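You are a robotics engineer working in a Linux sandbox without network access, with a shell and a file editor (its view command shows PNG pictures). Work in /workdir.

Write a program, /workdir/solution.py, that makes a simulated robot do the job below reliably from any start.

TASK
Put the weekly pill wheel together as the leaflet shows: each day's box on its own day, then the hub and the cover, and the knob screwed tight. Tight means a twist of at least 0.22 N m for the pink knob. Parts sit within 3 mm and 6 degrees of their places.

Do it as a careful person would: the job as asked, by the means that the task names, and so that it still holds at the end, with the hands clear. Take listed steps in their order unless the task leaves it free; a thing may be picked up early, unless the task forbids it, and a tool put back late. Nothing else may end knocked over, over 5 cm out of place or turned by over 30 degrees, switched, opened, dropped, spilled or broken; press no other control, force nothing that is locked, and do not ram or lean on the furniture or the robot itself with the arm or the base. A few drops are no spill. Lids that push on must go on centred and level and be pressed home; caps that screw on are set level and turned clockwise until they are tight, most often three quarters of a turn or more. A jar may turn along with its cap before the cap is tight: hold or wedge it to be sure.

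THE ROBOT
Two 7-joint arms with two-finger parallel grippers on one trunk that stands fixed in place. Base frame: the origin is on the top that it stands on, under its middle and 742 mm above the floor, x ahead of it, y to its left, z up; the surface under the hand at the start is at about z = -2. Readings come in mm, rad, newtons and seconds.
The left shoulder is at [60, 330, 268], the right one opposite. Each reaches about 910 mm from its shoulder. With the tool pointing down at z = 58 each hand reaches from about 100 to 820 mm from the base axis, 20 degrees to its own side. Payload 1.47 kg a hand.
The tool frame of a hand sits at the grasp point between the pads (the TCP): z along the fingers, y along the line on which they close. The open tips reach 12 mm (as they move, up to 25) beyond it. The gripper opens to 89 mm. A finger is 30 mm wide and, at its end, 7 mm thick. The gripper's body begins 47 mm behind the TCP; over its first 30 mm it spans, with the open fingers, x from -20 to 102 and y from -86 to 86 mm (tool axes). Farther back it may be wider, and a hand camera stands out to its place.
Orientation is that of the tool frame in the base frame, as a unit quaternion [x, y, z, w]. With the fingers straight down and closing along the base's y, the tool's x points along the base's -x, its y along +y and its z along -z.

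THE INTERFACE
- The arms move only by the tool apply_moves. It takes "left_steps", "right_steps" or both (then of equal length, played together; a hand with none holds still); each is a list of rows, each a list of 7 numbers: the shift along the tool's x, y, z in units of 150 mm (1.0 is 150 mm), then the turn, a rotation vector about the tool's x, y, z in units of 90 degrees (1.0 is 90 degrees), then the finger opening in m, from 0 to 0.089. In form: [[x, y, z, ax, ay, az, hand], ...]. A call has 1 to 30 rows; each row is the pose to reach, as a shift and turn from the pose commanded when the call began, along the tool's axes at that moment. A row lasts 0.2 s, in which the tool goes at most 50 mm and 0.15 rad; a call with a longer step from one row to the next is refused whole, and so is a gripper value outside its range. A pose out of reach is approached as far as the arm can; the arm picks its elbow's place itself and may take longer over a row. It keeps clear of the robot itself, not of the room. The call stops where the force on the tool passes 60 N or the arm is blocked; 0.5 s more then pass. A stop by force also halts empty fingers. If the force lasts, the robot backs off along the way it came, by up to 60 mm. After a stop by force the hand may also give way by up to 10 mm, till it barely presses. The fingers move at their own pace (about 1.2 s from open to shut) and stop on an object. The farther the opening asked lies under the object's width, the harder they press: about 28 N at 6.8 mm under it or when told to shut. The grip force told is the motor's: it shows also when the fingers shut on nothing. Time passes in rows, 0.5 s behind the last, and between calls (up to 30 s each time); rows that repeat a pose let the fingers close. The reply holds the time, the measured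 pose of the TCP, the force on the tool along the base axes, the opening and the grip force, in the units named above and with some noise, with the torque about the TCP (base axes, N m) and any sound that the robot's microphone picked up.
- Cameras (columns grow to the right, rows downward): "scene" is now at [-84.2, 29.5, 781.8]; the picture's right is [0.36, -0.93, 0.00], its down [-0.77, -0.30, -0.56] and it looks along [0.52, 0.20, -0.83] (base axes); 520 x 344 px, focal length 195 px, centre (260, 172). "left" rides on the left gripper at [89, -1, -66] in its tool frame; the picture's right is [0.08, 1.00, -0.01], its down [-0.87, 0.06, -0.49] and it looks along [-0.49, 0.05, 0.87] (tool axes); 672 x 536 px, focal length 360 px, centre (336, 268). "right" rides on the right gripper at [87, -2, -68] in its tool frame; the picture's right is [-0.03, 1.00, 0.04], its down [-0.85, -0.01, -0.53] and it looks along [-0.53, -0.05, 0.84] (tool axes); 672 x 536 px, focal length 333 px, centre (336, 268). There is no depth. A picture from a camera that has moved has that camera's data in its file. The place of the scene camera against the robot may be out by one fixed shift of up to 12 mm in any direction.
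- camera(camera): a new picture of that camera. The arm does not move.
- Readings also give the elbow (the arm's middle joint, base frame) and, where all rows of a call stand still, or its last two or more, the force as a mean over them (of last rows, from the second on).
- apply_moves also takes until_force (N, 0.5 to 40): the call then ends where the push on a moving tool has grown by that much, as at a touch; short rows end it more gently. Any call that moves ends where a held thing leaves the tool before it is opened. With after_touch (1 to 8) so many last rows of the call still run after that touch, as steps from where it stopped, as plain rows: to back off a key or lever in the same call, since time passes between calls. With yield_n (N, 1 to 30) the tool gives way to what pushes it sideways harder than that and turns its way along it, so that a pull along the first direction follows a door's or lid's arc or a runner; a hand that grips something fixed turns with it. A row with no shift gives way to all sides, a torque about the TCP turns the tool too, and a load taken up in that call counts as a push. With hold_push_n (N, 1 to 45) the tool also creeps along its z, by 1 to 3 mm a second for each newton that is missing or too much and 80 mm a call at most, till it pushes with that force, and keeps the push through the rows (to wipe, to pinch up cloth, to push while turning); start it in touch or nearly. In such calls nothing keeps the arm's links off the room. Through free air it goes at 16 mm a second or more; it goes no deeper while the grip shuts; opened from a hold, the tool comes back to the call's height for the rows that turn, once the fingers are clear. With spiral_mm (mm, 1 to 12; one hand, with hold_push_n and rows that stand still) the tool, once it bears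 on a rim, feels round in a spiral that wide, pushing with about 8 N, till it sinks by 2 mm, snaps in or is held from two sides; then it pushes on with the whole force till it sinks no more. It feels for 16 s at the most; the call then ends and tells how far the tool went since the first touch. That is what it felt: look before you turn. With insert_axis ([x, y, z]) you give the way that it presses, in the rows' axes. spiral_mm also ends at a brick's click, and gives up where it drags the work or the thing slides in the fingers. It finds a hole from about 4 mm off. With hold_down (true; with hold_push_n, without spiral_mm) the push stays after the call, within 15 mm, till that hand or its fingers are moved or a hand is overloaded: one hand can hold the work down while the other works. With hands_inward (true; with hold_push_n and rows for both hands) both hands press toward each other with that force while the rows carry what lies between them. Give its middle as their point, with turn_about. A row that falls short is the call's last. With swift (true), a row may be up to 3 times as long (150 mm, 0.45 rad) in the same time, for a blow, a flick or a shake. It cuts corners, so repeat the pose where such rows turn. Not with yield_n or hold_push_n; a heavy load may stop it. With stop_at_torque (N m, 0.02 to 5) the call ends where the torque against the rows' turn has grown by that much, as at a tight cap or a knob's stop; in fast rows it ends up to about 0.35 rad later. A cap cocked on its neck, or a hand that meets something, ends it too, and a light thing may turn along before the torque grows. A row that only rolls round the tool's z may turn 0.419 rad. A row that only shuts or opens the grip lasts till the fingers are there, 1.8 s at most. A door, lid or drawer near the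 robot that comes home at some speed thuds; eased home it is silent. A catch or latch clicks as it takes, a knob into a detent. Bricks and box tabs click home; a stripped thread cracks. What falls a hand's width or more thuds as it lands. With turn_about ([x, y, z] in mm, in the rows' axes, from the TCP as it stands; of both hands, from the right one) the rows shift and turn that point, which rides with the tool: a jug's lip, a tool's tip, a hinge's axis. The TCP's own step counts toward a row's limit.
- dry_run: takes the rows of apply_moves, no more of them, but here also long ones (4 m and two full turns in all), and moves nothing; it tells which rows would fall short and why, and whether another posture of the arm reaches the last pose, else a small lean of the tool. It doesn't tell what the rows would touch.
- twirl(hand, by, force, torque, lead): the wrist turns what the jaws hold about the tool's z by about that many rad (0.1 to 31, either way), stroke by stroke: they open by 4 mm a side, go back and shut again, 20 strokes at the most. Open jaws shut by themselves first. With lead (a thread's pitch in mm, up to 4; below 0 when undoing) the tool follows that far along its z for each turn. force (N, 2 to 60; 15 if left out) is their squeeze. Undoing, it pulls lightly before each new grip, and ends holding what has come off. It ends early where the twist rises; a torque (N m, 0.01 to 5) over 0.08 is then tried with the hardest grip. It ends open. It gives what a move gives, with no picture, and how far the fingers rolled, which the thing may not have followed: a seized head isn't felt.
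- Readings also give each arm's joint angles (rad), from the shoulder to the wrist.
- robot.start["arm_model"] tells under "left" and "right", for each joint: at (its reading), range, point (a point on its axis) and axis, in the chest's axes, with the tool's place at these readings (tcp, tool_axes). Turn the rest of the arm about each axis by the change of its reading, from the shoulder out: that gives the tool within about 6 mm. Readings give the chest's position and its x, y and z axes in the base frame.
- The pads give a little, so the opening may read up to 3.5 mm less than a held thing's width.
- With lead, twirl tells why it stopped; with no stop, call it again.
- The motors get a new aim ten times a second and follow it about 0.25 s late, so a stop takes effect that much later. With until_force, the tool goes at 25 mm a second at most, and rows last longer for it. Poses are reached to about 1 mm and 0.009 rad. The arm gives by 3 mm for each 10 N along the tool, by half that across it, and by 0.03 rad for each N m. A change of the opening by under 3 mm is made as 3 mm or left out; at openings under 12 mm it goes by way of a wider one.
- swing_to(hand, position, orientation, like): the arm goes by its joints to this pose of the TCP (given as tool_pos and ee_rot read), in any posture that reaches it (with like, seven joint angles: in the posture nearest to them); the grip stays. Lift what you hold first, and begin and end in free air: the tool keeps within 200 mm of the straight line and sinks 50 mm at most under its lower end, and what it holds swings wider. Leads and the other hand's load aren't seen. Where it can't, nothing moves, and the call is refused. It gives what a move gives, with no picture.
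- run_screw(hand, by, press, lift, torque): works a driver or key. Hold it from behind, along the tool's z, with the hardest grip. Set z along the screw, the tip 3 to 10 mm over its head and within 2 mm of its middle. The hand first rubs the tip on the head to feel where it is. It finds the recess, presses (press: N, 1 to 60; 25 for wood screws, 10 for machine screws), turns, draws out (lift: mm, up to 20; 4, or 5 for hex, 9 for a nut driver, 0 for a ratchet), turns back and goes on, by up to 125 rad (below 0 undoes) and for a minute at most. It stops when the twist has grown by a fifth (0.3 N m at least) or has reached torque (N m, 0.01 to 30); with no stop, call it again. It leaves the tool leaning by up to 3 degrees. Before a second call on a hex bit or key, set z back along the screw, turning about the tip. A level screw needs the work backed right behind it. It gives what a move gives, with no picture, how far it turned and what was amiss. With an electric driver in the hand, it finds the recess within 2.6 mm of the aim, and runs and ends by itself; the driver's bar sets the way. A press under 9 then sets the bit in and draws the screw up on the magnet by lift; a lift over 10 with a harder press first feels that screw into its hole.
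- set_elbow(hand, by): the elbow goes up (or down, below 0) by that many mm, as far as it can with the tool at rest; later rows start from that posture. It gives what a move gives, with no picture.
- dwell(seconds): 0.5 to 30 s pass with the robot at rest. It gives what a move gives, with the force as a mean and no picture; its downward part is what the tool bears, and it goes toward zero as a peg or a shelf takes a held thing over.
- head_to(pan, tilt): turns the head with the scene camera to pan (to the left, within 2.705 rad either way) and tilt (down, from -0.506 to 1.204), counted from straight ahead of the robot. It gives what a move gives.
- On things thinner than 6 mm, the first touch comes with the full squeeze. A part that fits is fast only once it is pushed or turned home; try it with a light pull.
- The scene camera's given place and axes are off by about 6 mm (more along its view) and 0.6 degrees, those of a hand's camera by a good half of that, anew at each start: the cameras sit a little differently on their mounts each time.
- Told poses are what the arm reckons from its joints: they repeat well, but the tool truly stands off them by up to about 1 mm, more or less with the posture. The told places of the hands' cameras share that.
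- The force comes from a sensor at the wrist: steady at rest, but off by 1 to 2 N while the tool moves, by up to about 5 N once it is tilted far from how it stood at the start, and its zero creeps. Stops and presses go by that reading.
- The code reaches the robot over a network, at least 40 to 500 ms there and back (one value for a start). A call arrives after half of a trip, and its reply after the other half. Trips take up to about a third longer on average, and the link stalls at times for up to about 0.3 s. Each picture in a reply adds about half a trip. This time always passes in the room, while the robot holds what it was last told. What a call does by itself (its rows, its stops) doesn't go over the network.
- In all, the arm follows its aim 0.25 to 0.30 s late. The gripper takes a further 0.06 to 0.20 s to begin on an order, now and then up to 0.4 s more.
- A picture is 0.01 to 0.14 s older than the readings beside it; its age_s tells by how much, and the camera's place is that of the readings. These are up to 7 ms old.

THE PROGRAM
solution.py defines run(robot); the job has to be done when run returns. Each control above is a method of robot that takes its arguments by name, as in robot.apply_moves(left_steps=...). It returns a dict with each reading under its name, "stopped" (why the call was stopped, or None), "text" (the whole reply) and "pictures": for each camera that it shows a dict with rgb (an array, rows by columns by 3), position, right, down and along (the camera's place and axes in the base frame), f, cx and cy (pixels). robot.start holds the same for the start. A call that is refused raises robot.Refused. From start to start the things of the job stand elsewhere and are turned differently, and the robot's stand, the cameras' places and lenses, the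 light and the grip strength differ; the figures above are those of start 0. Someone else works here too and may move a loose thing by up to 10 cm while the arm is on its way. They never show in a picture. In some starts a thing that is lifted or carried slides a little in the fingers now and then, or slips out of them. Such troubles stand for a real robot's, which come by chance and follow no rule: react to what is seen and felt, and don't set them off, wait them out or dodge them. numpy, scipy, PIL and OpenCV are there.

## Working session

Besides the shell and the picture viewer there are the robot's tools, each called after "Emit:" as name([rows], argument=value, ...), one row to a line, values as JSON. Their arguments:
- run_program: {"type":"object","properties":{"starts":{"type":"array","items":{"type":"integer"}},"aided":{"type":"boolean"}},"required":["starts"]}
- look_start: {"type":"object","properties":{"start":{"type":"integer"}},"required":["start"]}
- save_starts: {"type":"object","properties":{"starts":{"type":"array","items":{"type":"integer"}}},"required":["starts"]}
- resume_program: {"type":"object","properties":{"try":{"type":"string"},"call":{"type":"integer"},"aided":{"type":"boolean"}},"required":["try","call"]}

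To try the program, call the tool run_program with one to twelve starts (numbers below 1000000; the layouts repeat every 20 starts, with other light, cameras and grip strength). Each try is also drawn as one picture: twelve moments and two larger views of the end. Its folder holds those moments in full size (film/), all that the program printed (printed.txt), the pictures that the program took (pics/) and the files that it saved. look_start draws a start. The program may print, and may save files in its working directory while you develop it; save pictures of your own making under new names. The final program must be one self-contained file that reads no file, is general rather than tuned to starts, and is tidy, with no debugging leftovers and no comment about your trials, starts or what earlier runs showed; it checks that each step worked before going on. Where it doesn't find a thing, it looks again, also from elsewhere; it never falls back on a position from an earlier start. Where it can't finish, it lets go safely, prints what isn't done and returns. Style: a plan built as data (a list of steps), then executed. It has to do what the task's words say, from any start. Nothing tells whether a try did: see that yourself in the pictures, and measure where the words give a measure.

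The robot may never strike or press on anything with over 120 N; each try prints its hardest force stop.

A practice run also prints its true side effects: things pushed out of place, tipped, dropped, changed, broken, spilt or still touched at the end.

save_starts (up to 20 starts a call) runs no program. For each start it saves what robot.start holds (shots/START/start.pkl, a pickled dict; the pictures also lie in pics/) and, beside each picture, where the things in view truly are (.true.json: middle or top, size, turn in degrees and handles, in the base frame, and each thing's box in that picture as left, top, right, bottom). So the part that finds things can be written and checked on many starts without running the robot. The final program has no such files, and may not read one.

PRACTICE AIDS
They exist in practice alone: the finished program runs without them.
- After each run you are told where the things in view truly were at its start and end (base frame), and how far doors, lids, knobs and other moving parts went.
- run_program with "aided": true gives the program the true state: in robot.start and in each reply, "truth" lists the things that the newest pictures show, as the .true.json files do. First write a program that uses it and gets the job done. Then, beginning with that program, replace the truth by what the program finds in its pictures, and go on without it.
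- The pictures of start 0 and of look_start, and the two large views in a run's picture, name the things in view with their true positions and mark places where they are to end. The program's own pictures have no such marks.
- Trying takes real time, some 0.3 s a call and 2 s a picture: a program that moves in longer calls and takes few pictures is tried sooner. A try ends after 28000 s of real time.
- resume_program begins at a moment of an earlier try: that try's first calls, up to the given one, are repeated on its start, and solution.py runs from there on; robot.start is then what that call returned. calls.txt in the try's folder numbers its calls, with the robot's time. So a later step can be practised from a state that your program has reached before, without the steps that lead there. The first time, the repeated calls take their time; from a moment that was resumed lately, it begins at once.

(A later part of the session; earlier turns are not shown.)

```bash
        fit = seek(view, part.shape.at(in_pads), pads, 10, 0.3, 2, (3, 3, 0.5, 0.01, 0.01, 0.05), count=3)[0]
        if fit.score < 0.3:
            raise Trouble(f"the {part.name} sits askew in the fingers")
        self.grip = inv(fit.pose @ in_pads) @ arm.pose
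        if not self.table.track_dish(view, arm.table_height, fit.shape.at(fit.pose)):
            raise Trouble("the dish is not where it was")

    # ------------------------------------------------------------------ taking

    def seat_pose(self, part, tool):
        """Where the part is to go; a round one is turned to suit the arm that holds it by this grip."""
        pose, arm = self.table.dish @ part.seat, part.arm
        if part.swing:
            return pose
        return pose @ turn(z=(STROKE_ROLL if part is self.table.knob else 0) - arm.roll(pose @ tool))

    def grip_cost(self, part, pose, grip, others):
        arm, tools = part.arm, [pose @ grip.tool] + [self.seat_pose(part, grip.tool) @ grip.tool] * grip.direct
        room = min(arm.room(tool, self.table.obstacles) for tool in tools)
        failures = sum(norm((tools[0] - failed) @ HAND_BALLS[[0, -1]].T) < 25 for failed in part.failed_grips)
        return (5 * max(-room, 0) + max(15 - room, 0) + 25 * max(-finger_room(tools[0], grip.width + 3, others), 0)
                + 30 * abs(grip.lean) + 30 * (not grip.direct) + 2 * abs(arm.roll(tools[0])) + 25 * failures)

    def best_grip(self, part, pose, only_direct=False):
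        others = self.table.others(part)
        return min(((self.grip_cost(part, pose, grip, others), grip) for grip in part.grips()
                    if grip.direct or not only_direct), key=lambda pair: pair[0])

    def approach(self, part):
        """Get the open hand over a part and see it from there. Gives the grip and, if one is needed, a bare place."""
        table, place, grip = self.table, None, None
        for _ in range(6):
            if part.pose is None:
                self.find(part)
            self.make_room(part.arm)
            grip, expected = self.best_grip(part, part.pose)[1], part.pose
            if not grip.direct:
                place = table.clear_place(self.overlook(part.arm, LOOKOUTS[0]), part)
            part.failed_grips.append(expected @ grip.tool)
            self.travel(self.use(part.arm), shift(z=45) @ expected @ grip.tool)
            part.failed_grips.pop()
            part.arm.set_gap(WIDE_OPEN)
            if not table.spot(part.arm.look(), part, expected, 15, 3):
                part.pose = None
                continue
            if not part.swing:
                part.pose = part.pose @ turn(z=lean_and_heading(inv(part.pose) @ expected)[1])
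            if apart(part.pose, expected) < 10 and norm(rotvec(inv(expected) @ part.pose)) < 0.15:
                return grip, place
        raise Trouble(f"the {part.name} is not where it was seen")

    def pick(self, part, grip):
        arm, tool, others = part.arm, part.pose @ grip.tool, self.table.others(part)
        play = next((play for play in (10, 8, 6, 4) if finger_room(tool, grip.width + play, others) > 1), 3)
        part.failed_grips.append(tool)
        arm.set_gap(grip.width + play)
        arm.go(shift(z=part.depth + 14) @ tool)
        if not arm.feel_to(tool, step=3) and apart(arm.pose, tool) > part.depth / 2:
            raise Trouble(f"the fingers met something on the way to the {part.name}")
        arm.set_gap(grip.width - SQUEEZE)
        if abs(arm.gap - grip.width) > 3.5:
            raise Trouble(f"the fingers missed the {part.name}")
        part.failed_grips.pop()
        self.held, self.grip = part, inv(part.pose) @ arm.pose

    # ------------------------------------------------------------------ putting

    def check_hold(self, arm):
        if not arm.is_holding:
            part, self.held = self.held, None
            part.pose = None
            raise Trouble(f"the {part.name} slipped out of the fingers")

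    def carry(self, goal):
        """Take the held part over a pose, just high enough to pass the post."""
        arm, table = self.held.arm, self.table
        height = table.dish[2, 3] + POST_TOP * table.scale + 8
        start, end = (shift(z=max(0, height - pose[2, 3])) @ pose @ self.grip
                      for pose in (arm.pose @ inv(self.grip), goal))
        for pose in (start, self.off_leaflet(start), self.off_leaflet(end), end):
            if norm((pose - arm.pose) @ HAND_BALLS.T) > 8:
                arrived = arm.move(pose, step=25)
                self.check_hold(arm)
                if not arrived:
                    raise Trouble(f"the {self.held.name} could not be carried to its place")

    def release(self, arm, play=4.0):
        self.held = None
        arm.set_gap(arm.gap + play)
        arm.move(shift(z=20) @ arm.pose, step=7)

    def set_down(self, goal):
        """Put the held part down, by touch, at about a pose."""
        part, arm = self.held, self.held.arm
        self.carry(goal)
        if arm.feel_to(shift(z=5) @ goal @ self.grip, step=5):
            arm.feel_to(shift(z=-8) @ goal @ self.grip, step=1.2)
        self.check_hold(arm)
        part.pose = levelled(arm.pose @ inv(self.grip))
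        self.release(arm)

    def move_aside(self, part, place):
        """Set the held part on a bare place, turned so that it can be taken well for its seat."""
        def cost(pose):
            room = part.arm.room(pose @ self.grip, self.table.obstacles)
            return self.best_grip(part, pose, only_direct=True)[0] + 3 * max(20 - room, 0)

        self.set_down(min((place @ turn(z=angle) for angle in np.arange(12) * np.pi / 6), key=cost))

    def lower_into_seat(self, part):
        """Bring the held part down into its seat, or as near to it as the fingers get between the boxes."""
        arm, table = part.arm, self.table

        def at(height, aside=0.0):
            return shift(z=height) @ self.seat_pose(part, self.grip) @ self.grip @ shift(aside)

        def above():
            return (arm.pose - at(0))[2, 3]

        self.carry(self.seat_pose(part, self.grip))
        for aside in (0, 0, 0.8, -0.8, 1.6, -1.6):
            self.see_held(arm)
            if above() > part.mouth + 20:
                arm.move(at(above()))
                if not arm.feel_to(at(part.mouth + 4), step=4):
                    arm.move(shift(z=6) @ arm.pose)
                    continue
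                self.see_held(arm)
            lowest = 0.3
            if finger_room(at(0), arm.gap + 4, table.seated().at(table.dish)) < 0.3:
                lowest = next(height for height in np.arange(0, 30, 0.3)
                              if finger_room(at(height), arm.gap + 4, table.seated().at(table.dish)) > 1)
            arm.move(at(above(), aside))
            if arm.feel_to(at(max(part.mouth - 5, lowest), aside), step=1.2) and above() > lowest + 0.5:
                arm.feel_to(at(lowest, aside), step=2.5)
            self.see_held(arm)
            off_centre, height, turned = part.misfit(inv(table.dish) @ arm.pose @ inv(self.grip))
            if off_centre < 2.5 and turned < 0.1 and height < max(lowest + 1.5, part.engaged):
                return
            arm.move(shift(z=max(part.mouth + 4 - height, 4)) @ arm.pose, step=5)
        raise Trouble(f"the {part.name} does not go into its seat")

    def make_room(self, arm):
        """If the dish stands too close to the robot or the leaflet, slide it back by its post."""
        table = self.table

        def is_handy(pose, margin):
            return (norm(pose[:2, 3]) > 200 + margin and table.leaflet.distance(pose[None, :, 3])[0] > 80 + margin
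                    and all(norm(pose[:2, 3] - place) > NEAREST_WRIST + 65 + margin for place in SHOULDERS.values()))

        if is_handy(table.dish, 0) or apart(table.dish, table.first_dish) < 20:
            return
        roll = max(np.arange(-2, 2.1, 0.5),
                   key=lambda roll: min(arm.room(arm.over(table.dish, 60, roll), table.obstacles), 40) - abs(roll))
        if not self.sees_dish(arm, self.look_at_dish(arm, roll)):
            raise Trouble("the dish is not where it was")
        ways = [shift(*share * (table.first_dish - table.dish)[:2, 3]) for share in np.linspace(0.1, 1, 10)]
        way = next((way for way in ways if is_handy(way @ table.dish, 25)), ways[-1])
        tips = (40 if table.cover.in_dish is None else 52) * table.scale
        arm.set_gap(45)
        arm.go(arm.over(table.dish, 115, roll))
        if not arm.feel_to(arm.over(table.dish, tips + tip_reach(18), roll), step=5):
            raise Trouble("the fingers met something on the way to the post")
        arm.set_gap(0)
        before = arm.pose
        arm.move(way @ before, step=5, until_force=8)
        table.dish = shift(*(arm.pose - before)[:2, 3]) @ table.dish
        self.release(arm, play=30)
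        if not self.sees_dish(arm, self.look_at_dish(arm)):
            raise Trouble("the dish did not follow the hand")

    def check_seats(self, arm, newest):
        """Look at the wheel from above and measure the newest part's seat, and those of all parts in the open."""
        table = self.table
        roll = np.clip(arm.roll(arm.pose), -2, 2)
        for roll in (roll, roll - np.copysign(2, roll)):
            view = self.look_at_dish(arm, roll)
            if not self.sees_dish(arm, view, but=newest):
                raise Trouble("the dish is not where it was")
            index = table.parts.index(newest)
            parts = table.parts[:index + 1] if index < table.parts.index(table.cover) else [newest]
            table.check_seats(view, parts)
            if all(part.in_dish is not None for part in parts):
                return
        raise Trouble(", ".join(part.name for part in parts if part.in_dish is None) + " not seated")

    def fetch(self, part):
        """Take a part so that it can be seated, with a stop on a bare place if it lies awkwardly."""
        for _ in range(3):
            grip, place = self.approach(part)
            self.pick(part, grip)
            if grip.direct:
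                return
            self.move_aside(part, place)
        raise Trouble(f"no good grip on the {part.name}")

    # ------------------------------------------------------------------ the knob

    def see_knob(self, arm, view):
        """How high the knob stands over its seat, or None if it isn't upright on the post."""
        table, knob = self.table, self.table.knob
        if not self.sees_dish(arm, view):
            raise Trouble("the dish is not where it was")
        fit = max((Fit([view], knob.shape, table.dish @ knob.seat @ shift(z=height), (1, 1, 3, 0.01, 0.01))
                   for height in np.arange(0, knob.mouth + 1, 1.5)), key=lambda fit: fit.score)
        off_centre, height, turned = knob.misfit(inv(table.dish) @ fit.pose)
        knob.pose = fit.pose if fit.score > 0.4 and off_centre < 3 and turned < 0.1 else None
        return None if knob.pose is None else height

    def stroke(self, arm):
        """Turn the gripped knob through the wrist's range, pressing lightly so that the dish stays; False if it binds."""
        arm.push(-4 * UP)
        free = arm.twist(self.table.knob.pose, arm.roll(arm.pose) + STROKE_ROLL, stop_at_torque=0.1)
        arm.push(4 * UP)
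        return free

    def brace(self, pose):
        """Press the wheel on the table with the left hand's open fingers, one each side of the knob."""
        arm = self.left
        arm.set_gap(WIDE_OPEN)
        arm.swing(shift(z=10) @ pose @ shift(z=-170))
        arm.go(shift(z=10) @ pose @ shift(z=-50), step=20)
        clear = arm.feel_to(shift(z=6) @ pose, step=5)
        rest = arm.read("wrist_force")
        if not clear or arm.feel_to(shift(z=-4) @ pose):
            raise Trouble("the left hand did not meet the cover where it should")
        for _ in range(6):
            force = arm.read("wrist_force") - rest
            arm.push(np.r_[np.clip(0.4 * force[:2], -2, 2), max(0.3 * (force[2] - BRACE_FORCE - 2), -4)])

    def two_hand_poses(self):
        """Poses in which the hands lean apart, the left one on the cover, the right one on the knob."""
        table, knob = self.table, self.table.knob

        def poses(side):
            brace = shift(*table.dish[:3, 3]) @ turn(z=side) @ shift(6, 0, COVER_PLATE * table.scale) @ turn(y=0.66)
            pinch = shift(*knob.pose[:3, 3] + 8 * UP) @ turn(z=side + np.pi + 0.2) @ turn(y=0.44)
            return brace @ shift(-15, 0, tip_reach(WIDE_OPEN)) @ DOWN, pinch @ shift(z=tip_reach(knob.width)) @ DOWN

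        def merit(side):
            rooms = [arm.room(pose @ shift(z=-back), table.obstacles)
                     for arm, pose in zip((self.left, self.right), poses(side)) for back in (0, 110)]
            return min(*rooms, 30) - 10 * abs(side - np.pi / 2)

        return poses(max(np.radians(np.arange(20, 161, 5)), key=merit))

    # ------------------------------------------------------------------ the plan's steps

    def survey(self):
        table = self.table
        scene = View(self.link.call("camera", camera="scene")["pictures"]["scene"])
        table.spot_dish(scene, 0, sizes=(0.94, 1.0, 1.06))
        seen = table.spot_leaflet(scene)
        for arm in (self.left, self.right):
            arm.rise_to(330)
        for arm in (self.left, self.right):
            self.park(arm)
        if not seen and not table.spot_leaflet(View(self.link.call("camera", camera="scene")["pictures"]["scene"])):
            self.travel(self.left, hand_pose(300, 60, 300, 0) @ turn(z=2.3))
            table.spot_leaflet(self.left.look())
        if table.dish is None:
            self.find_dish(self.right)

    def calibrate(self, side):
        """Measure how a hand's camera sits, from three views of the dish and a touch on its post."""
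        arm, table = getattr(self, side), self.table
        self.make_room(arm)
        views = [self.look_at_dish(arm, height=170)]
        size = self.sees_dish(arm, views[0])
        if not size or apart(arm.over(table.dish, 170), arm.pose) > 45:
            raise Trouble("the dish is not where it was")
        views += [self.look_at_dish(arm, roll) for roll in (-2.1, 2.1)]
        leeway = (5, 5, 10, 0, 0, 0.1, 0 if self.size_is_known else 0.05, 3, 3, 4, 0.01, 0.01, 0.01)
        fit = Fit(views, table.wheel().at(grow(size)), table.dish, leeway, reaches=(10, 8, 5, 3, 2, 1.5))
        if fit.score < 0.55:
            raise Trouble("the views of the dish do not agree")
        table.dish, scale = fit.pose, table.scale * size * (1 + fit.change[6])
        touch = arm.over(table.dish, POST_TOP * scale + tip_reach(18), 2.1) @ shift(y=12.5)
        arm.set_gap(18)
        arm.go(shift(z=17) @ touch)
        if arm.feel_to(shift(z=-15) @ touch, step=1.5):
            raise Trouble("the post was not felt")
        error = shift(z=(arm.pose - touch)[2, 3])
        arm.rise_to(TRAVEL_HEIGHT)
        arm.camera_correction = arm.camera_correction @ inv(views[0].pose) @ error @ views[0].pose @ nudge(fit.change[7:])
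        table.dish = error @ table.dish
        arm.table_height = table.dish[2, 3]
        if not self.size_is_known:
            table.set_scale(scale)
            self.left.table_height = self.right.table_height = arm.table_height
            self.size_is_known = True

    def install(self, name):
        """Seat the named part, and first any earlier one that has left its seat."""
        for part in self.table.parts:
            if part.in_dish is None:
                self.fetch(part)
                self.lower_into_seat(part)
                part.pose = self.table.dish @ part.seat
                self.release(part.arm)
                self.check_seats(part.arm, part)
            if part.name == name:
                return

    def screw_on(self):
        """Set the knob on the post and run it down till it binds or takes the wheel along."""
        table, knob = self.table, self.table.knob
        if knob.arm is None or self.see_knob(knob.arm, self.look_at_dish(knob.arm)) is None:
            self.fetch(knob)
            self.lower_into_seat(knob)
            knob.pose = knob.arm.pose @ inv(self.grip)
            self.stroke(knob.arm)
            self.held = None
        arm, height, heading = knob.arm, None, None
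        arm.set_gap(knob.width + 14)
        for _ in range(16):
            pinch = arm.over(knob.pose, knob.height - knob.depth + tip_reach(knob.width), STROKE_ROLL)
            arm.go(shift(z=max(0, (arm.pose - pinch)[2, 3])) @ pinch)
            heading, height = bearing(table.dish[:, 0]), self.see_knob(arm, arm.look())
            if height is None:
                raise Trouble("the knob does not stand on the post")
            if height < 2 and abs(wrap(bearing(table.dish[:, 0]) - heading)) > 0.5:
                break
            if not arm.feel_to(arm.over(knob.pose, knob.height - knob.depth + tip_reach(knob.width), STROKE_ROLL), 5):
                raise Trouble("the fingers met something on the way to the knob")
            arm.set_gap(knob.width - SQUEEZE)
            free = self.stroke(arm)
            arm.set_gap(knob.width + 14)
            if height < 2 and not free:
                break
        else:
            raise Trouble("the knob does not run down")

    def tighten(self):
        """Hold the wheel with one hand and turn the knob with the other till the twist is reached."""
        arm, knob = self.right, self.table.knob
        self.make_room(arm)
        if self.see_knob(arm, self.look_at_dish(arm)) is None:
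            raise Trouble("the knob does not stand on the post")
        brace, pinch = self.two_hand_poses()
        arm.set_gap(knob.width + 12)
        self.travel(arm, pinch @ shift(z=-60))
        twists = []
        try:
            self.brace(brace)
            for _ in range(40):
                if not arm.feel_to(pinch, step=5):
                    raise Trouble("the fingers met something on the way to the knob")
                rest = arm.read("torque")
                arm.set_gap(0)
                if abs(arm.gap - knob.width) > 3.5:
                    raise Trouble("the fingers missed the knob")
                for _ in range(2):
                    arm.twist(knob.pose @ shift(z=8), 0.2, step=0.07)
                    twists.append((arm.read("torque") - rest)[2])
                arm.set_gap(knob.width + 8)
                if twists[-1] > AIMED_TWIST or sum(twist > TIGHT for twist in twists[1::2]) >= 5:
                    break
        finally:
            arm.set_gap(knob.width + 8)
            arm.move(pinch @ shift(z=-70), step=15)
            if apart(self.left.pose, brace) < 100:
                self.left.push(18 * UP)
                self.left.move(shift(z=10) @ brace @ shift(z=-170))
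        if max(twists) < TIGHT:
            raise Trouble(f"the knob took only {max(twists):.2f} N m")
        print(f"knob tightened with {max(twists):.2f} N m")

    def inspect(self):
        try:
            self.check_seats(self.right, self.table.cover)
            self.check_seats(self.right, self.table.knob)
        finally:
            self.park(self.right)

    def recover(self):
        """After trouble: put back what is held, get the hands clear, and see where the dish is."""
        with suppress(Trouble):
            if self.held:
                self.set_down(self.held.pose)
        for arm in (self.right, self.left):
            with suppress(Trouble):
                if arm.is_holding:
                    self.release(arm)
                arm.rise_to(TRAVEL_HEIGHT)
        with suppress(Trouble):
            self.find_dish(min((self.left, self.right), key=lambda arm: arm.pose[2, 3]))


PLAN = [(Job.survey,), (Job.calibrate, "right"), (Job.calibrate, "left"),
        *[(Job.install, f"{colour} box") for colour in BOX_ORDER],
        (Job.install, "hub"), (Job.install, "cover"), (Job.screw_on,), (Job.tighten,), (Job.inspect,)]
TRIES = 6


def run(robot):
    job = Job(robot)
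    titles = [" ".join([action.__name__, *arguments]) for action, *arguments in PLAN]
    for index, (action, *arguments) in enumerate(PLAN):
        for _ in range(TRIES):
            try:
                action(job, *arguments)
                break
            except Trouble as trouble:
                print(f"{titles[index]}: {trouble}")
                job.recover()
        else:
            print("not done:", ", ".join(titles[index:]))
            return
    print("the pill wheel is put together")
E
python - <<'E'
f='/workdir/src/e_parts.py';s=open(f).read()
s=s.replace("depth, mouth, most_lean=0.0):","depth, mouth, engaged, most_lean=0.0):").replace("self.depth, self.mouth = depth * scale, mouth * scale","self.depth, self.mouth, self.engaged = depth * scale, mouth * scale, engaged * scale")
s=s.replace("mouth=10)","mouth=10, engaged=4)").replace("mouth=55,","mouth=55, engaged=30,").replace("mouth=27,","mouth=27, engaged=3,").replace("shift(z=49), radius=16, height=21, width=32, depth=15, mouth=11)","shift(z=49),\n                         radius=16, height=21, width=32, depth=15, mouth=11, engaged=10.2)")
s=s.replace("mouth how high over its seat it starts to engage.","mouth how high over its seat it meets the post or\n    its pocket, and below the height engaged it is surely on or in them.")
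open(f,'w').write(s)
E
cat > ../dev/wrap.py <<'E'


# ======== development wrapper
import pickle as _pk, time as _time, traceback as _tb
np.set_printoptions(suppress=True, precision=2, linewidth=250)
_run = run
class _G: n = 0; T = {}; out = None; depth = 0; fits = []; pic = 0; t = 0; stop_after = None; views = {}
def _log(*a):
    print(f'{_G.n:4d} ' + ' ' * _G.depth + ' '.join(f'{x:.2f}' if isinstance(x, (float, np.floating)) else str(x) for x in a), file=_G.out, flush=True)
class _Rec:
    def __init__(s, robot):
        s.r, s.start, s.Refused = robot, robot.start, robot.Refused; s.f = None if getattr(robot, 'replay', 0) is True else open('replies.pkl', 'wb'); s.note('start', {}, robot.start)
    def note(s, name, kw, o):
        if isinstance(o, dict):
            for x in o.get('truth', []): _G.T[x['name']] = x
            o = {**o, 'pictures': {k: {**p, 'rgb': None} for k, p in o.get('pictures', {}).items()}}
        if s.f: _pk.dump((name, kw, o), s.f); s.f.flush()
    def __getattr__(s, name):
        def f(**kw):
            _G.n += 1
            try: o = getattr(s.r, name)(**kw)
            except s.Refused as e: s.note(name, kw, str(e)); _log('REFUSED', name, str(e)[:200]); raise
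            s.note(name, kw, o); _G.t = o.get('t', _G.t)
            ex = {k: v for k, v in o.items() if k not in {'taken', 'stopped', 'text', 't', 'truth', 'pictures', 'arm_model', 'chest position', 'chest axes', 'head pan, tilt'} and not k.startswith(('left_', 'right_')) and 'allow a turn' not in k}
            if ex or o['stopped']: _log('#', name, (o['stopped'] or '')[:70], str(ex or '')[:220])
            return o
        return f
def _tn(p): return {'hub': 'gray hub', 'cover': 'clear cover', 'knob': 'pink knob', 'dish': 'pill wheel dish'}.get(p, p.replace(' box', ' day box'))
def _err(name, pose, h=0):
    x = _G.T.get(_tn(name))
    if pose is None: return f'none (true {x and (x["centre"], x["tilt"])})'
    s = f'at {pose[:3, 3].round(1)} tilt {np.degrees(tilt(pose)):.1f}'
    if not x: return s + f' yaw {np.degrees(bearing(pose[:, 0])):.1f}'
    return s + f'/{x["tilt"]} err {np.r_[(pose @ shift(z=h / 2))[:2, 3] - x["centre"][:2], pose[2, 3] - x["foot_top_z"][0]].round(1)}' + (f' {np.degrees(wrap(bearing(pose[:, 0]) - np.radians(x["yaw"] - 90))):.1f}' if 'box' in name or name == 'dish' else '') + (f' yaw {x["yaw"]}' if name in ('dish', 'knob') else '')
def _hook(cls, name, after=None, quiet=False):
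    g = getattr(cls, name)
    def f(self, *a, **k):
        if not quiet: _log('>', name, *[getattr(x, 'name', getattr(x, 'side', x if isinstance(x, str) else '')) for x in a], f't={_G.t}')
        _G.depth += 1; m = len(_G.fits)
        try: r = g(self, *a, **k)
        except Trouble as e: _log('TROUBLE', name, e); raise
        finally: _G.depth -= 1
        if after: _log(' ', name, *after(self, r, *a), 'scores', np.array(sorted((x.score for x in _G.fits[m:]), reverse=True)[:4])) if len(_G.fits) > m else _log(' ', name, *after(self, r, *a))
        return r
    f.__name__ = name; setattr(cls, name, f)
_fi = Fit.__init__
def _fit(self, views, *a, **k):
    _fi(self, views, *a, **k); self.n = _G.n; _G.fits.append(self)
    if _G.n in _G.views: self.views = views
Fit.__init__ = _fit
for _n in 'survey install screw_on tighten inspect recover find find_dish move_aside set_down brace'.split(): _hook(Job, _n)
_hook(Job, 'calibrate', lambda s, r, side: [s.table.scale * 156, _G.T.get(_tn('dish'), {}).get('size'), _err('dish', s.table.dish), getattr(s, side).camera_correction[:3, 3], _G.fits[-1].score])
_hook(Job, 'pick', lambda s, r, p, g: [p.name, 'lean', g.lean, g.direct, 'roll', p.arm.roll(p.arm.pose), 'gap', p.arm.gap - g.width, 'room', p.arm.room(p.arm.pose, s.table.obstacles)], True)
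_hook(Job, 'see_held', lambda s, r, a: [_err(s.held.name, a.pose @ inv(s.grip), s.held.height), 'in tool', inv(s.grip)[:3, 3].round(1), 'misfit', np.array(s.held.misfit(inv(s.table.dish) @ a.pose @ inv(s.grip))), 'sc', max(f.score for f in _G.fits[-6:-2])], True)
_hook(Job, 'see_knob', lambda s, r, *a: [r, _err('knob', s.table.knob.pose)], True)
_hook(Arm, 'twist', lambda s, r, *a: [r, 'F', s.read('wrist_force'), 'T', s.read('torque'), [_G.T.get(_tn(n), {}).get('yaw') for n in ('knob', 'dish')]], True)
_hook(Table, 'spot', lambda s, r, v, p, *a: [p.name, r, _err(p.name, p.pose if r else None, p.height)], True)
_hook(Table, 'track_dish', lambda s, r, *a: [r, _err('dish', s.dish)], True)
_hook(Table, 'spot_dish', lambda s, r, *a: [r, _err('dish', s.dish)], True)
_hook(Table, 'spot_leaflet', lambda s, r, *a: [r, (s.leaflet_pose @ shift(96.5))[:3, 3], np.degrees(bearing(s.leaflet_pose[:, 0])) - 90, [_G.T.get('pill wheel leaflet', {}).get(k) for k in ('centre', 'yaw')]], True)
_hook(Table, 'clear_place', lambda s, r, *a: [r[:3, 3]], True)
_hook(Table, 'check_seats', lambda s, r, v, ps: [_err('dish', s.dish), '|', *[f'{p.name[:3]}{"" if p.in_dish is not None else "!!"}{np.array(p.misfit(inv(s.dish) @ p.pose)) if p.pose is not None else None}' for p in ps if p is ps[-1] or p.in_dish is None], _err(ps[-1].name, ps[-1].pose, ps[-1].height)], True)
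PLAN = [(getattr(Job, a.__name__), *r) for a, *r in PLAN]
def run(robot):
    _G.out = _G.out or open('log.txt', 'w'); t = _time.process_time()
    if _G.stop_after: del PLAN[_G.stop_after:]
    try: _run(_Rec(robot))
    finally: _log('cpu', _time.process_time() - t)
E
cat > ../dev/mk.sh <<'E'
#!/bin/bash
# mk.sh [final | extra python line]
cd /workdir
if [ "$1" = final ]; then cat src/?_*.py > solution.py; else cat src/?_*.py dev/wrap.py > solution.py; echo "$1" >> solution.py; fi
python -m py_compile solution.py && (python -m pyflakes solution.py 2>/dev/null; true)
E
chmod +x ../dev/mk.sh; ../dev/mk.sh
cat > ../dev/t7.py <<'E'
import pickle,json,time,glob
for f in sorted(glob.glob('/workdir/src/?_*.py')): exec(open(f).read())
np.set_printoptions(suppress=True,precision=2,linewidth=200)
for s in list(range(24))+[36,40,41,1003,55512]:
    st=pickle.load(open(f'/workdir/shots/{s}/start.pkl','rb'));d=json.load(open(f'/workdir/shots/{s}/pics/000_scene.true.json'));T={x['name']:x for x in (d if isinstance(d,list) else d['things'])}
    v=View(st['pictures']['scene']);t=time.time();tb=Table()
    f=seek(v, leaflet_shape(), shift(500), 260, 0.4, 13, (15, 15, 1, 0, 0, 0.1));l=T['pill wheel leaflet']
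    z=tb.spot_dish(v,0,(.94,1,1.06));d=T['pill wheel dish']
    print(s,np.array([x.score for x in f]),(f[0].pose@shift(96.5))[:2,3]-l['centre'][:2],round(np.degrees(bearing(f[0].pose[:,0]))-90-l['yaw'],1),'dish',z and (round(z*156-d['size'][0]),tb.dish[:2,3]-d['centre'][:2]),round(time.time()-t,1))
E
python ../dev/t7.py
```

```text
0 [0.48 0.4  0.29] [2.6  7.56] -2.8 dish (3, array([-8.52,  6.85])) 1.5
1 [0.59 0.44 0.39] [  3.   -12.57] -0.2 dish (2, array([ 0.13, -8.94])) 1.7
2 [0.6  0.5  0.48] [-2.5  1.7] -0.1 dish (3, array([-7.38,  3.13])) 1.5
3 [0.57 0.57 0.29] [ 0.53 -7.97] -0.6 dish (4, array([-2.87, -7.78])) 1.5
4 [0.62 0.35 0.33] [ -3.46 -12.71] -0.5 dish (3, array([ -6.35, -11.22])) 1.5
5 [0.39 0.33 0.15] [23.06 -2.89] -3.6 dish (3, array([ 9.37, -4.36])) 1.4
6 [0.47 0.34 0.18] [-9.11 -7.78] 0.7 dish (2, array([-10. , -14.7])) 1.4
7 [0.74 0.33 0.29] [-6.15 -0.  ] -0.3 dish (5, array([-10.8 ,  -1.02])) 1.5
8 [0.56 0.34 0.1 ] [20.5  14.26] -0.9 dish (3, array([ 9.49, 15.82])) 1.4
9 [0.26 0.19 0.12] [-20.54  20.58] -0.7 dish (1, array([-22.68,  18.53])) 1.4
10 [0.61 0.36 0.31] [ 7.76 12.07] 0.2 dish (4, array([ 1.83, 11.12])) 1.4
11 [0.55 0.4  0.22] [19.68  3.75] -0.2 dish (1, array([15.14,  4.02])) 1.4
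12 [0.62 0.4  0.19] [11.58  1.36] -0.2 dish (4, array([5.98, 0.99])) 1.5
13 [0.47 0.4  0.17] [-25.27   2.39] -0.4 dish (0, array([-25.05,   7.89])) 1.4
14 [0.65 0.37 0.34] [-7.95  9.43] 0.9 dish (3, array([-10.46,   6.79])) 1.4
15 [0.56 0.37 0.33] [-5.69 -5.2 ] 0.2 dish (1, array([-8.5, -3.8])) 1.4
16 [0.52 0.43 0.1 ] [-0.37  3.67] -0.3 dish (3, array([-3.66,  2.59])) 1.4
17 [0.57 0.43 0.42] [16.62 -5.34] -0.0 dish (4, array([11.29, -4.9 ])) 1.4
18 [0.5  0.43 0.25] [-8.73 -0.7 ] -0.6 dish (0, array([-10.29,  -0.86])) 1.4
19 [0.48 0.33 0.33] [ 9.92 -3.72] 0.1 dish (1, array([ 4.4 , -4.83])) 1.4
20 [0.54 0.43 0.28] [-7.9  -3.67] 0.7 dish (1, array([-10.37,  -2.97])) 1.5
21 [0.57 0.48 0.45] [10.71 -6.92] -1.1 dish (4, array([ 7.43, -2.35])) 1.5
22 [0.56 0.38 0.3 ] [-15.42  14.02] 0.8 dish (-1, array([-16.81,   8.6 ])) 1.4
23 [0.47 0.4  0.2 ] [-17.95  -2.65] -11.9 dish (2, array([-6.13,  4.74])) 1.3
36 [0.58 0.43 0.14] [ 3.91 -2.15] -0.3 dish (3, array([-0.26, -0.71])) 1.4
40 [0.57 0.43 0.22] [-5.76 -4.32] 0.4 dish (3, array([-8.7, -3.9])) 1.3
41 [0.41 0.32 0.28] [11.98  4.92] 8.8 dish (2, array([-13.17,   3.51])) 1.3
1003 [0.51 0.38 0.28] [13.1   0.95] -3.4 dish (4, array([1.73, 6.46])) 1.3
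55512 [0.63 0.51 0.41] [-1.47 10.39] -0.4 dish (4, array([-5.3 , 11.02])) 1.4
```

```bash
cd /workdir/src && sed -i 's/260, 0.4, 13, (15, 15, 1, 0, 0, 0.1))/260, 0.4, 7, (15, 15, 4, 0, 0, 0.1), count=5)/' e_parts.py ../dev/t7.py && python ../dev/t7.py | sed 's/dish.*)//' | awk '{print $1,$2,$3,$(NF-4),$(NF-3),$(NF-2),$(NF-1),$NF}' | paste - - ; ../dev/mk.sh
```

```text
0 [0.41 0.41 0.25] [3.92 8.38] -2.7 1.6	1 [0.64 0.63 [ 5.77 -11.91] -0.1 2.6
2 [0.61 0.61 0.39] [-1.57 1.57] -0.1 2.0	3 [0.59 0.59 [ 2.87 -8.43] -0.6 1.6
4 [0.64 0.64 [ -1.12 -12.56] -0.4 2.0	5 [0.41 0.38 0.15] [17.77 -1.82] -0.1 1.7
6 [0.38 0.38 [ 4.52 -11.77] 5.0 1.8	7 [0.75 0.75 0.29] [-6.38 -0.02] -0.3 1.9
8 [0.56 0.56 0.09] [19.17 14.48] -0.9 1.9	9 [0.33 0.26 0.11] [-12.07 17.99] -3.9 1.7
10 [0.58 0.58 [ 6.33 11.98] 0.2 1.7	11 [0.56 0.47 0.22] [21.4 3.38] -0.2 1.9
12 [0.65 0.62 0.19] [10.43 1.45] -0.2 2.2	13 [0.49 0.48 0.17] [-21.88 6.89] -0.4 2.0
14 [0.63 0.62 0.35] [-4.18 9.66] 0.9 1.8	15 [0.58 0.58 0.34] [-0.76 -4.06] 0.2 1.6
16 [0.56 0.56 0.15] [-2.42 3.16] -0.4 1.7	17 [0.59 0.52 [19.51 -4.6 ] -0.1 1.8
18 [0.55 0.54 0.26] [-11.66 -0.05] -0.5 2.0	19 [0.48 0.48 [ 9.74 -3.76] 0.1 1.7
20 [0.56 0.56 0.28] [-13.03 -31.66] 0.8 2.1	21 [0.59 0.58 ] [11.29 -6.76] -1.1 1.9
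22 [0.56 0.54 0.28] [-15.65 14.02] 0.7 1.7	23 [0.47 0.46 ] [-18.51 -2.83] -11.9 1.7
36 [0.66 0.66 [ 7.85 -2.35] -0.3 1.8	40 [0.58 0.57 0.23] [-5.26 -4.34] 0.5 1.9
41 [0.41 0.41 0.26] [11.2 5.12] 8.7 1.6	1003 [0.56 0.56 ] [8.43 4.79] -0.5 1.8
55512 [0.63 0.63 0.46] [-0.68 10.42] -0.5 2.6	
```

Emit:
run_program(starts=[36], aided=true)

```text
start 36: the program crashed; ended at 64 s after 28 calls; force stops 0; side effects: none; picture: runs/036_start36/film.png
truly, at the start (base frame, mm): pill wheel dish middle [303.0, 67.0, 20.0], turned -134.0 degrees; red day box middle [464.0, 233.0, 8.0], turned -147.0 degrees; orange day box middle [291.0, 219.0, 8.0], turned 87.0 degrees; yellow day box middle [360.0, 342.0, 8.0], turned 122.0 degrees; green day box middle [309.0, 308.0, 8.0], turned -106.0 degrees; teal day box middle [434.0, 350.0, 8.0], turned 84.0 degrees; blue day box middle [360.0, 237.0, 8.0], turned -176.0 degrees; purple day box middle [357.0, 410.0, 8.0], turned -105.0 degrees; gray hub middle [294.0, -309.0, 9.0], turned 124.0 degrees; clear cover middle [337.0, -180.0, 6.0], turned 4.0 degrees; pink knob middle [389.0, -323.0, 5.0], turned 134.0 degrees; pill wheel leaflet middle [623.0, 59.0, 124.0], turned -87.0 degrees; cover tray middle [341.0, -209.0, -3.0], turned -86.0 degrees; day box tray middle [370.0, 328.0, -3.0], turned -89.0 degrees; blue pajama top middle [324.0, 601.0, 21.0], its own corners (two of the hem, then the upper outer ends) [[348.0, 612.0, 4.0], [325.0, 620.0, -7.0], [258.0, 685.0, -7.0], [357.0, 503.0, 7.0]], the middle of its top edge [274.0, 580.0, -7.0], 22% lying open
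truly, at the end (base frame, mm): pill wheel dish middle [303.0, 67.0, 20.0], turned -134.0 degrees; red day box middle [464.0, 233.0, 8.0], turned -147.0 degrees; orange day box middle [291.0, 219.0, 8.0], turned 87.0 degrees; yellow day box middle [360.0, 342.0, 8.0], turned 122.0 degrees; green day box middle [309.0, 308.0, 8.0], turned -106.0 degrees; teal day box middle [434.0, 350.0, 8.0], turned 84.0 degrees; blue day box middle [360.0, 237.0, 8.0], turned -176.0 degrees; purple day box middle [357.0, 410.0, 8.0], turned -105.0 degrees; gray hub middle [294.0, -309.0, 9.0], turned 124.0 degrees; clear cover middle [337.0, -180.0, 6.0], turned 4.0 degrees; pink knob middle [389.0, -323.0, 5.0], turned 134.0 degrees; cover tray middle [341.0, -209.0, -3.0], turned -86.0 degrees; day box tray middle [370.0, 328.0, -3.0], turned -89.0 degrees; pill wheel leaflet middle [623.0, 59.0, 124.0], turned -87.0 degrees
Traceback (most recent call last):
  File "solution.py", line 1265, in run
    try: _run(_Rec(robot))
         ~~~~^^^^^^^^^^^^^
  File "solution.py", line 1190, in run
    action(job, *arguments)
    ~~~~~~^^^^^^^^^^^^^^^^^
  File "solution.py", line 1238, in f
    try: r = g(self, *a, **k)
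             ~^^^^^^^^^^^^^^^
  File "solution.py", line 1085, in install
    self.fetch(part)
    ~~~~~~~~~~^^^^^^
  File "solution.py", line 978, in fetch
    grip, place = self.approach(part)
                  ~~~~~~~~~~~~~^^^^^^
  File "solution.py", line 824, in approach
    grip, expected = self.best_grip(part, part.pose)[1], part.pose
                     ~~~~~~~~~~~~~~^^^^^^^^^^^^^^^^^
  File "solution.py", line 814, in best_grip
    return min(((self.grip_cost(part, pose, grip, others), grip) for grip in part.grips()
  File "solution.py", line 814, in <genexpr>
    return min(((self.grip_cost(part, pose, grip, others), grip) for grip in part.grips()
                 ~~~~~~~~~~~~~~^^^^^^^^^^^^^^^^^^^^^^^^^^
  File "solution.py", line 806, in grip_cost
    arm, tools = part.arm, [pose @ grip.tool] + [self.seat_pose(part, grip.tool) @ grip.tool] * grip.direct
                                                ~~~~~~~~~~~~~~~~~~~~~~~~~~~~~~~~~~~~~~~~~~~~~~^~~~~~~~~~~~~
TypeError: can't multiply sequence by non-int of type 'numpy.bool'
```

```bash
cd /workdir && ls . src dev && cat runs/036_start36/log.txt | head -80 && cat runs/036_start36/printed.txt | tail -20
```

```text
.:
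__pycache__
dev
pics
runs
shots
solution.py
src
start0

dev:
aid1.py
aided_run.py
aided_v1.py
base.py
dist.py
fric.py
knob10.py
knob11.py
knob12.py
knob2.py
knob3.py
knob4.py
knob5.py
knob6.py
knob7.py
knob8.py
knob9.py
m1.py
m2.py
m3.py
mk.sh
mont.py
motion.py
off.py
probe.py
summ.py
t1.py
t2.py
t3.py
t4.py
t5.py
t6.py
t7.py
vis0.py
wrap.py

src:
a_geometry.py
b_shapes.py
c_vision.py
d_arms.py
e_parts.py
f_job.py
   0 > survey t=0
   1    spot_dish 0.95 at [302.7  66.3  -0. ] tilt 0.0/0 err [-0.3 -0.7  8. ] 0.1 yaw -134.0 scores [0.59 0.59 0.58 0.58]
   1    spot_leaflet True [631.01  56.87  -5.74] -87.31 [[623.0, 59.0, 124.0], -87.0] scores [0.66 0.66 0.66 0.55]
   4 > calibrate right t=11.2
   6    spot_dish 0.91 at [302.8  68.3  -0. ] tilt 0.0/0 err [-0.2  1.3  8. ] 0.3 yaw -134.0 scores [0.9  0.9  0.9  0.52]
  13  # apply_moves stopped in row 15 (right hand): the force on the tool changed by as mu {'stopped in row 15 (right hand)': "the force on the tool changed by as much as was asked; the commanded pose now lies on the row's line, as far along as the tool got"}
  14   calibrate 144.76 [145.0, 145.0, 56.0] at [302.9  66.1  -8.3] tilt 0.0/0 err [-0.1 -0.9 -0.3] 0.4 yaw -134.0 [ 0.64 -2.24  4.08] 0.88 scores [0.9  0.9  0.9  0.88]
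  14 > calibrate left t=34.9
  17    track_dish True at [302.8  66.3  -6.5] tilt 0.0/0 err [-0.2 -0.7  1.5] -0.0 yaw -134.0 scores [0.69 0.69]
  24  # apply_moves stopped in row 16 (left hand): the force on the tool changed by as muc {'stopped in row 16 (left hand)': "the force on the tool changed by as much as was asked; the commanded pose now lies on the row's line, as far along as the tool got"}
  25   calibrate 144.76 [145.0, 145.0, 56.0] at [302.8  66.5  -7.9] tilt 0.0/0 err [-0.2 -0.5  0.1] -0.0 yaw -134.0 [-0.19 -0.17  2.93] 0.89 scores [0.89 0.69 0.69]
  25 > install green box t=58.8
  25  > find green box t=58.8
  28     track_dish True at [304.7  68.   -7.8] tilt 0.0/0 err [1.7 1.  0.2] -0.1 yaw -134.0 scores [0.72 0.72]
  28     spot green box True at [311.8 307.2  -3.2] tilt 0.0/0 err [ 2.8 -0.8  1.8] -0.2 scores [0.89 0.82 0.6  0.49]
  28     spot yellow box True at [363.9 339.9   1.4] tilt 0.0/0 err [ 3.9 -2.1  6.4] -0.5 scores [0.89 0.87 0.57 0.47]
  28     spot orange box True at [294.9 218.9  -1.1] tilt 0.0/0 err [ 3.9 -0.1  3.9] -0.9 scores [0.65 0.65 0.62 0.52]
  28     spot red box True at [464.7 232.1  -1.6] tilt 0.0/0 err [ 0.7 -0.9  3.4] 0.1 scores [0.98 0.98 0.62 0.57]
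  28     spot purple box True at [359.5 408.8  -3.6] tilt 0.0/0 err [ 2.5 -1.2  1.4] -0.4 scores [0.84 0.82 0.57 0.44]
  28     spot blue box True at [362.3 237.1  -1.5] tilt 0.0/0 err [2.3 0.1 3.5] -0.6 scores [0.93 0.93 0.58 0.53]
  28     spot teal box True at [436.8 347.3   1.1] tilt 0.0/0 err [ 2.8 -2.7  6.1] -0.6 scores [0.89 0.89 0.66 0.56]
  28 cpu 9.67
             ~^^^^^^^^^^^^^^^
  File "solution.py", line 1085, in install
    self.fetch(part)
    ~~~~~~~~~~^^^^^^
  File "solution.py", line 978, in fetch
    grip, place = self.approach(part)
                  ~~~~~~~~~~~~~^^^^^^
  File "solution.py", line 824, in approach
    grip, expected = self.best_grip(part, part.pose)[1], part.pose
                     ~~~~~~~~~~~~~~^^^^^^^^^^^^^^^^^
  File "solution.py", line 814, in best_grip
    return min(((self.grip_cost(part, pose, grip, others), grip) for grip in part.grips()
                if grip.direct or not only_direct), key=lambda pair: pair[0])
  File "solution.py", line 814, in <genexpr>
    return min(((self.grip_cost(part, pose, grip, others), grip) for grip in part.grips()
                 ~~~~~~~~~~~~~~^^^^^^^^^^^^^^^^^^^^^^^^^^
  File "solution.py", line 806, in grip_cost
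    arm, tools = part.arm, [pose @ grip.tool] + [self.seat_pose(part, grip.tool) @ grip.tool] * grip.direct
                                                ~~~~~~~~~~~~~~~~~~~~~~~~~~~~~~~~~~~~~~~~~~~~~~^~~~~~~~~~~~~
TypeError: can't multiply sequence by non-int of type 'numpy.bool'
```

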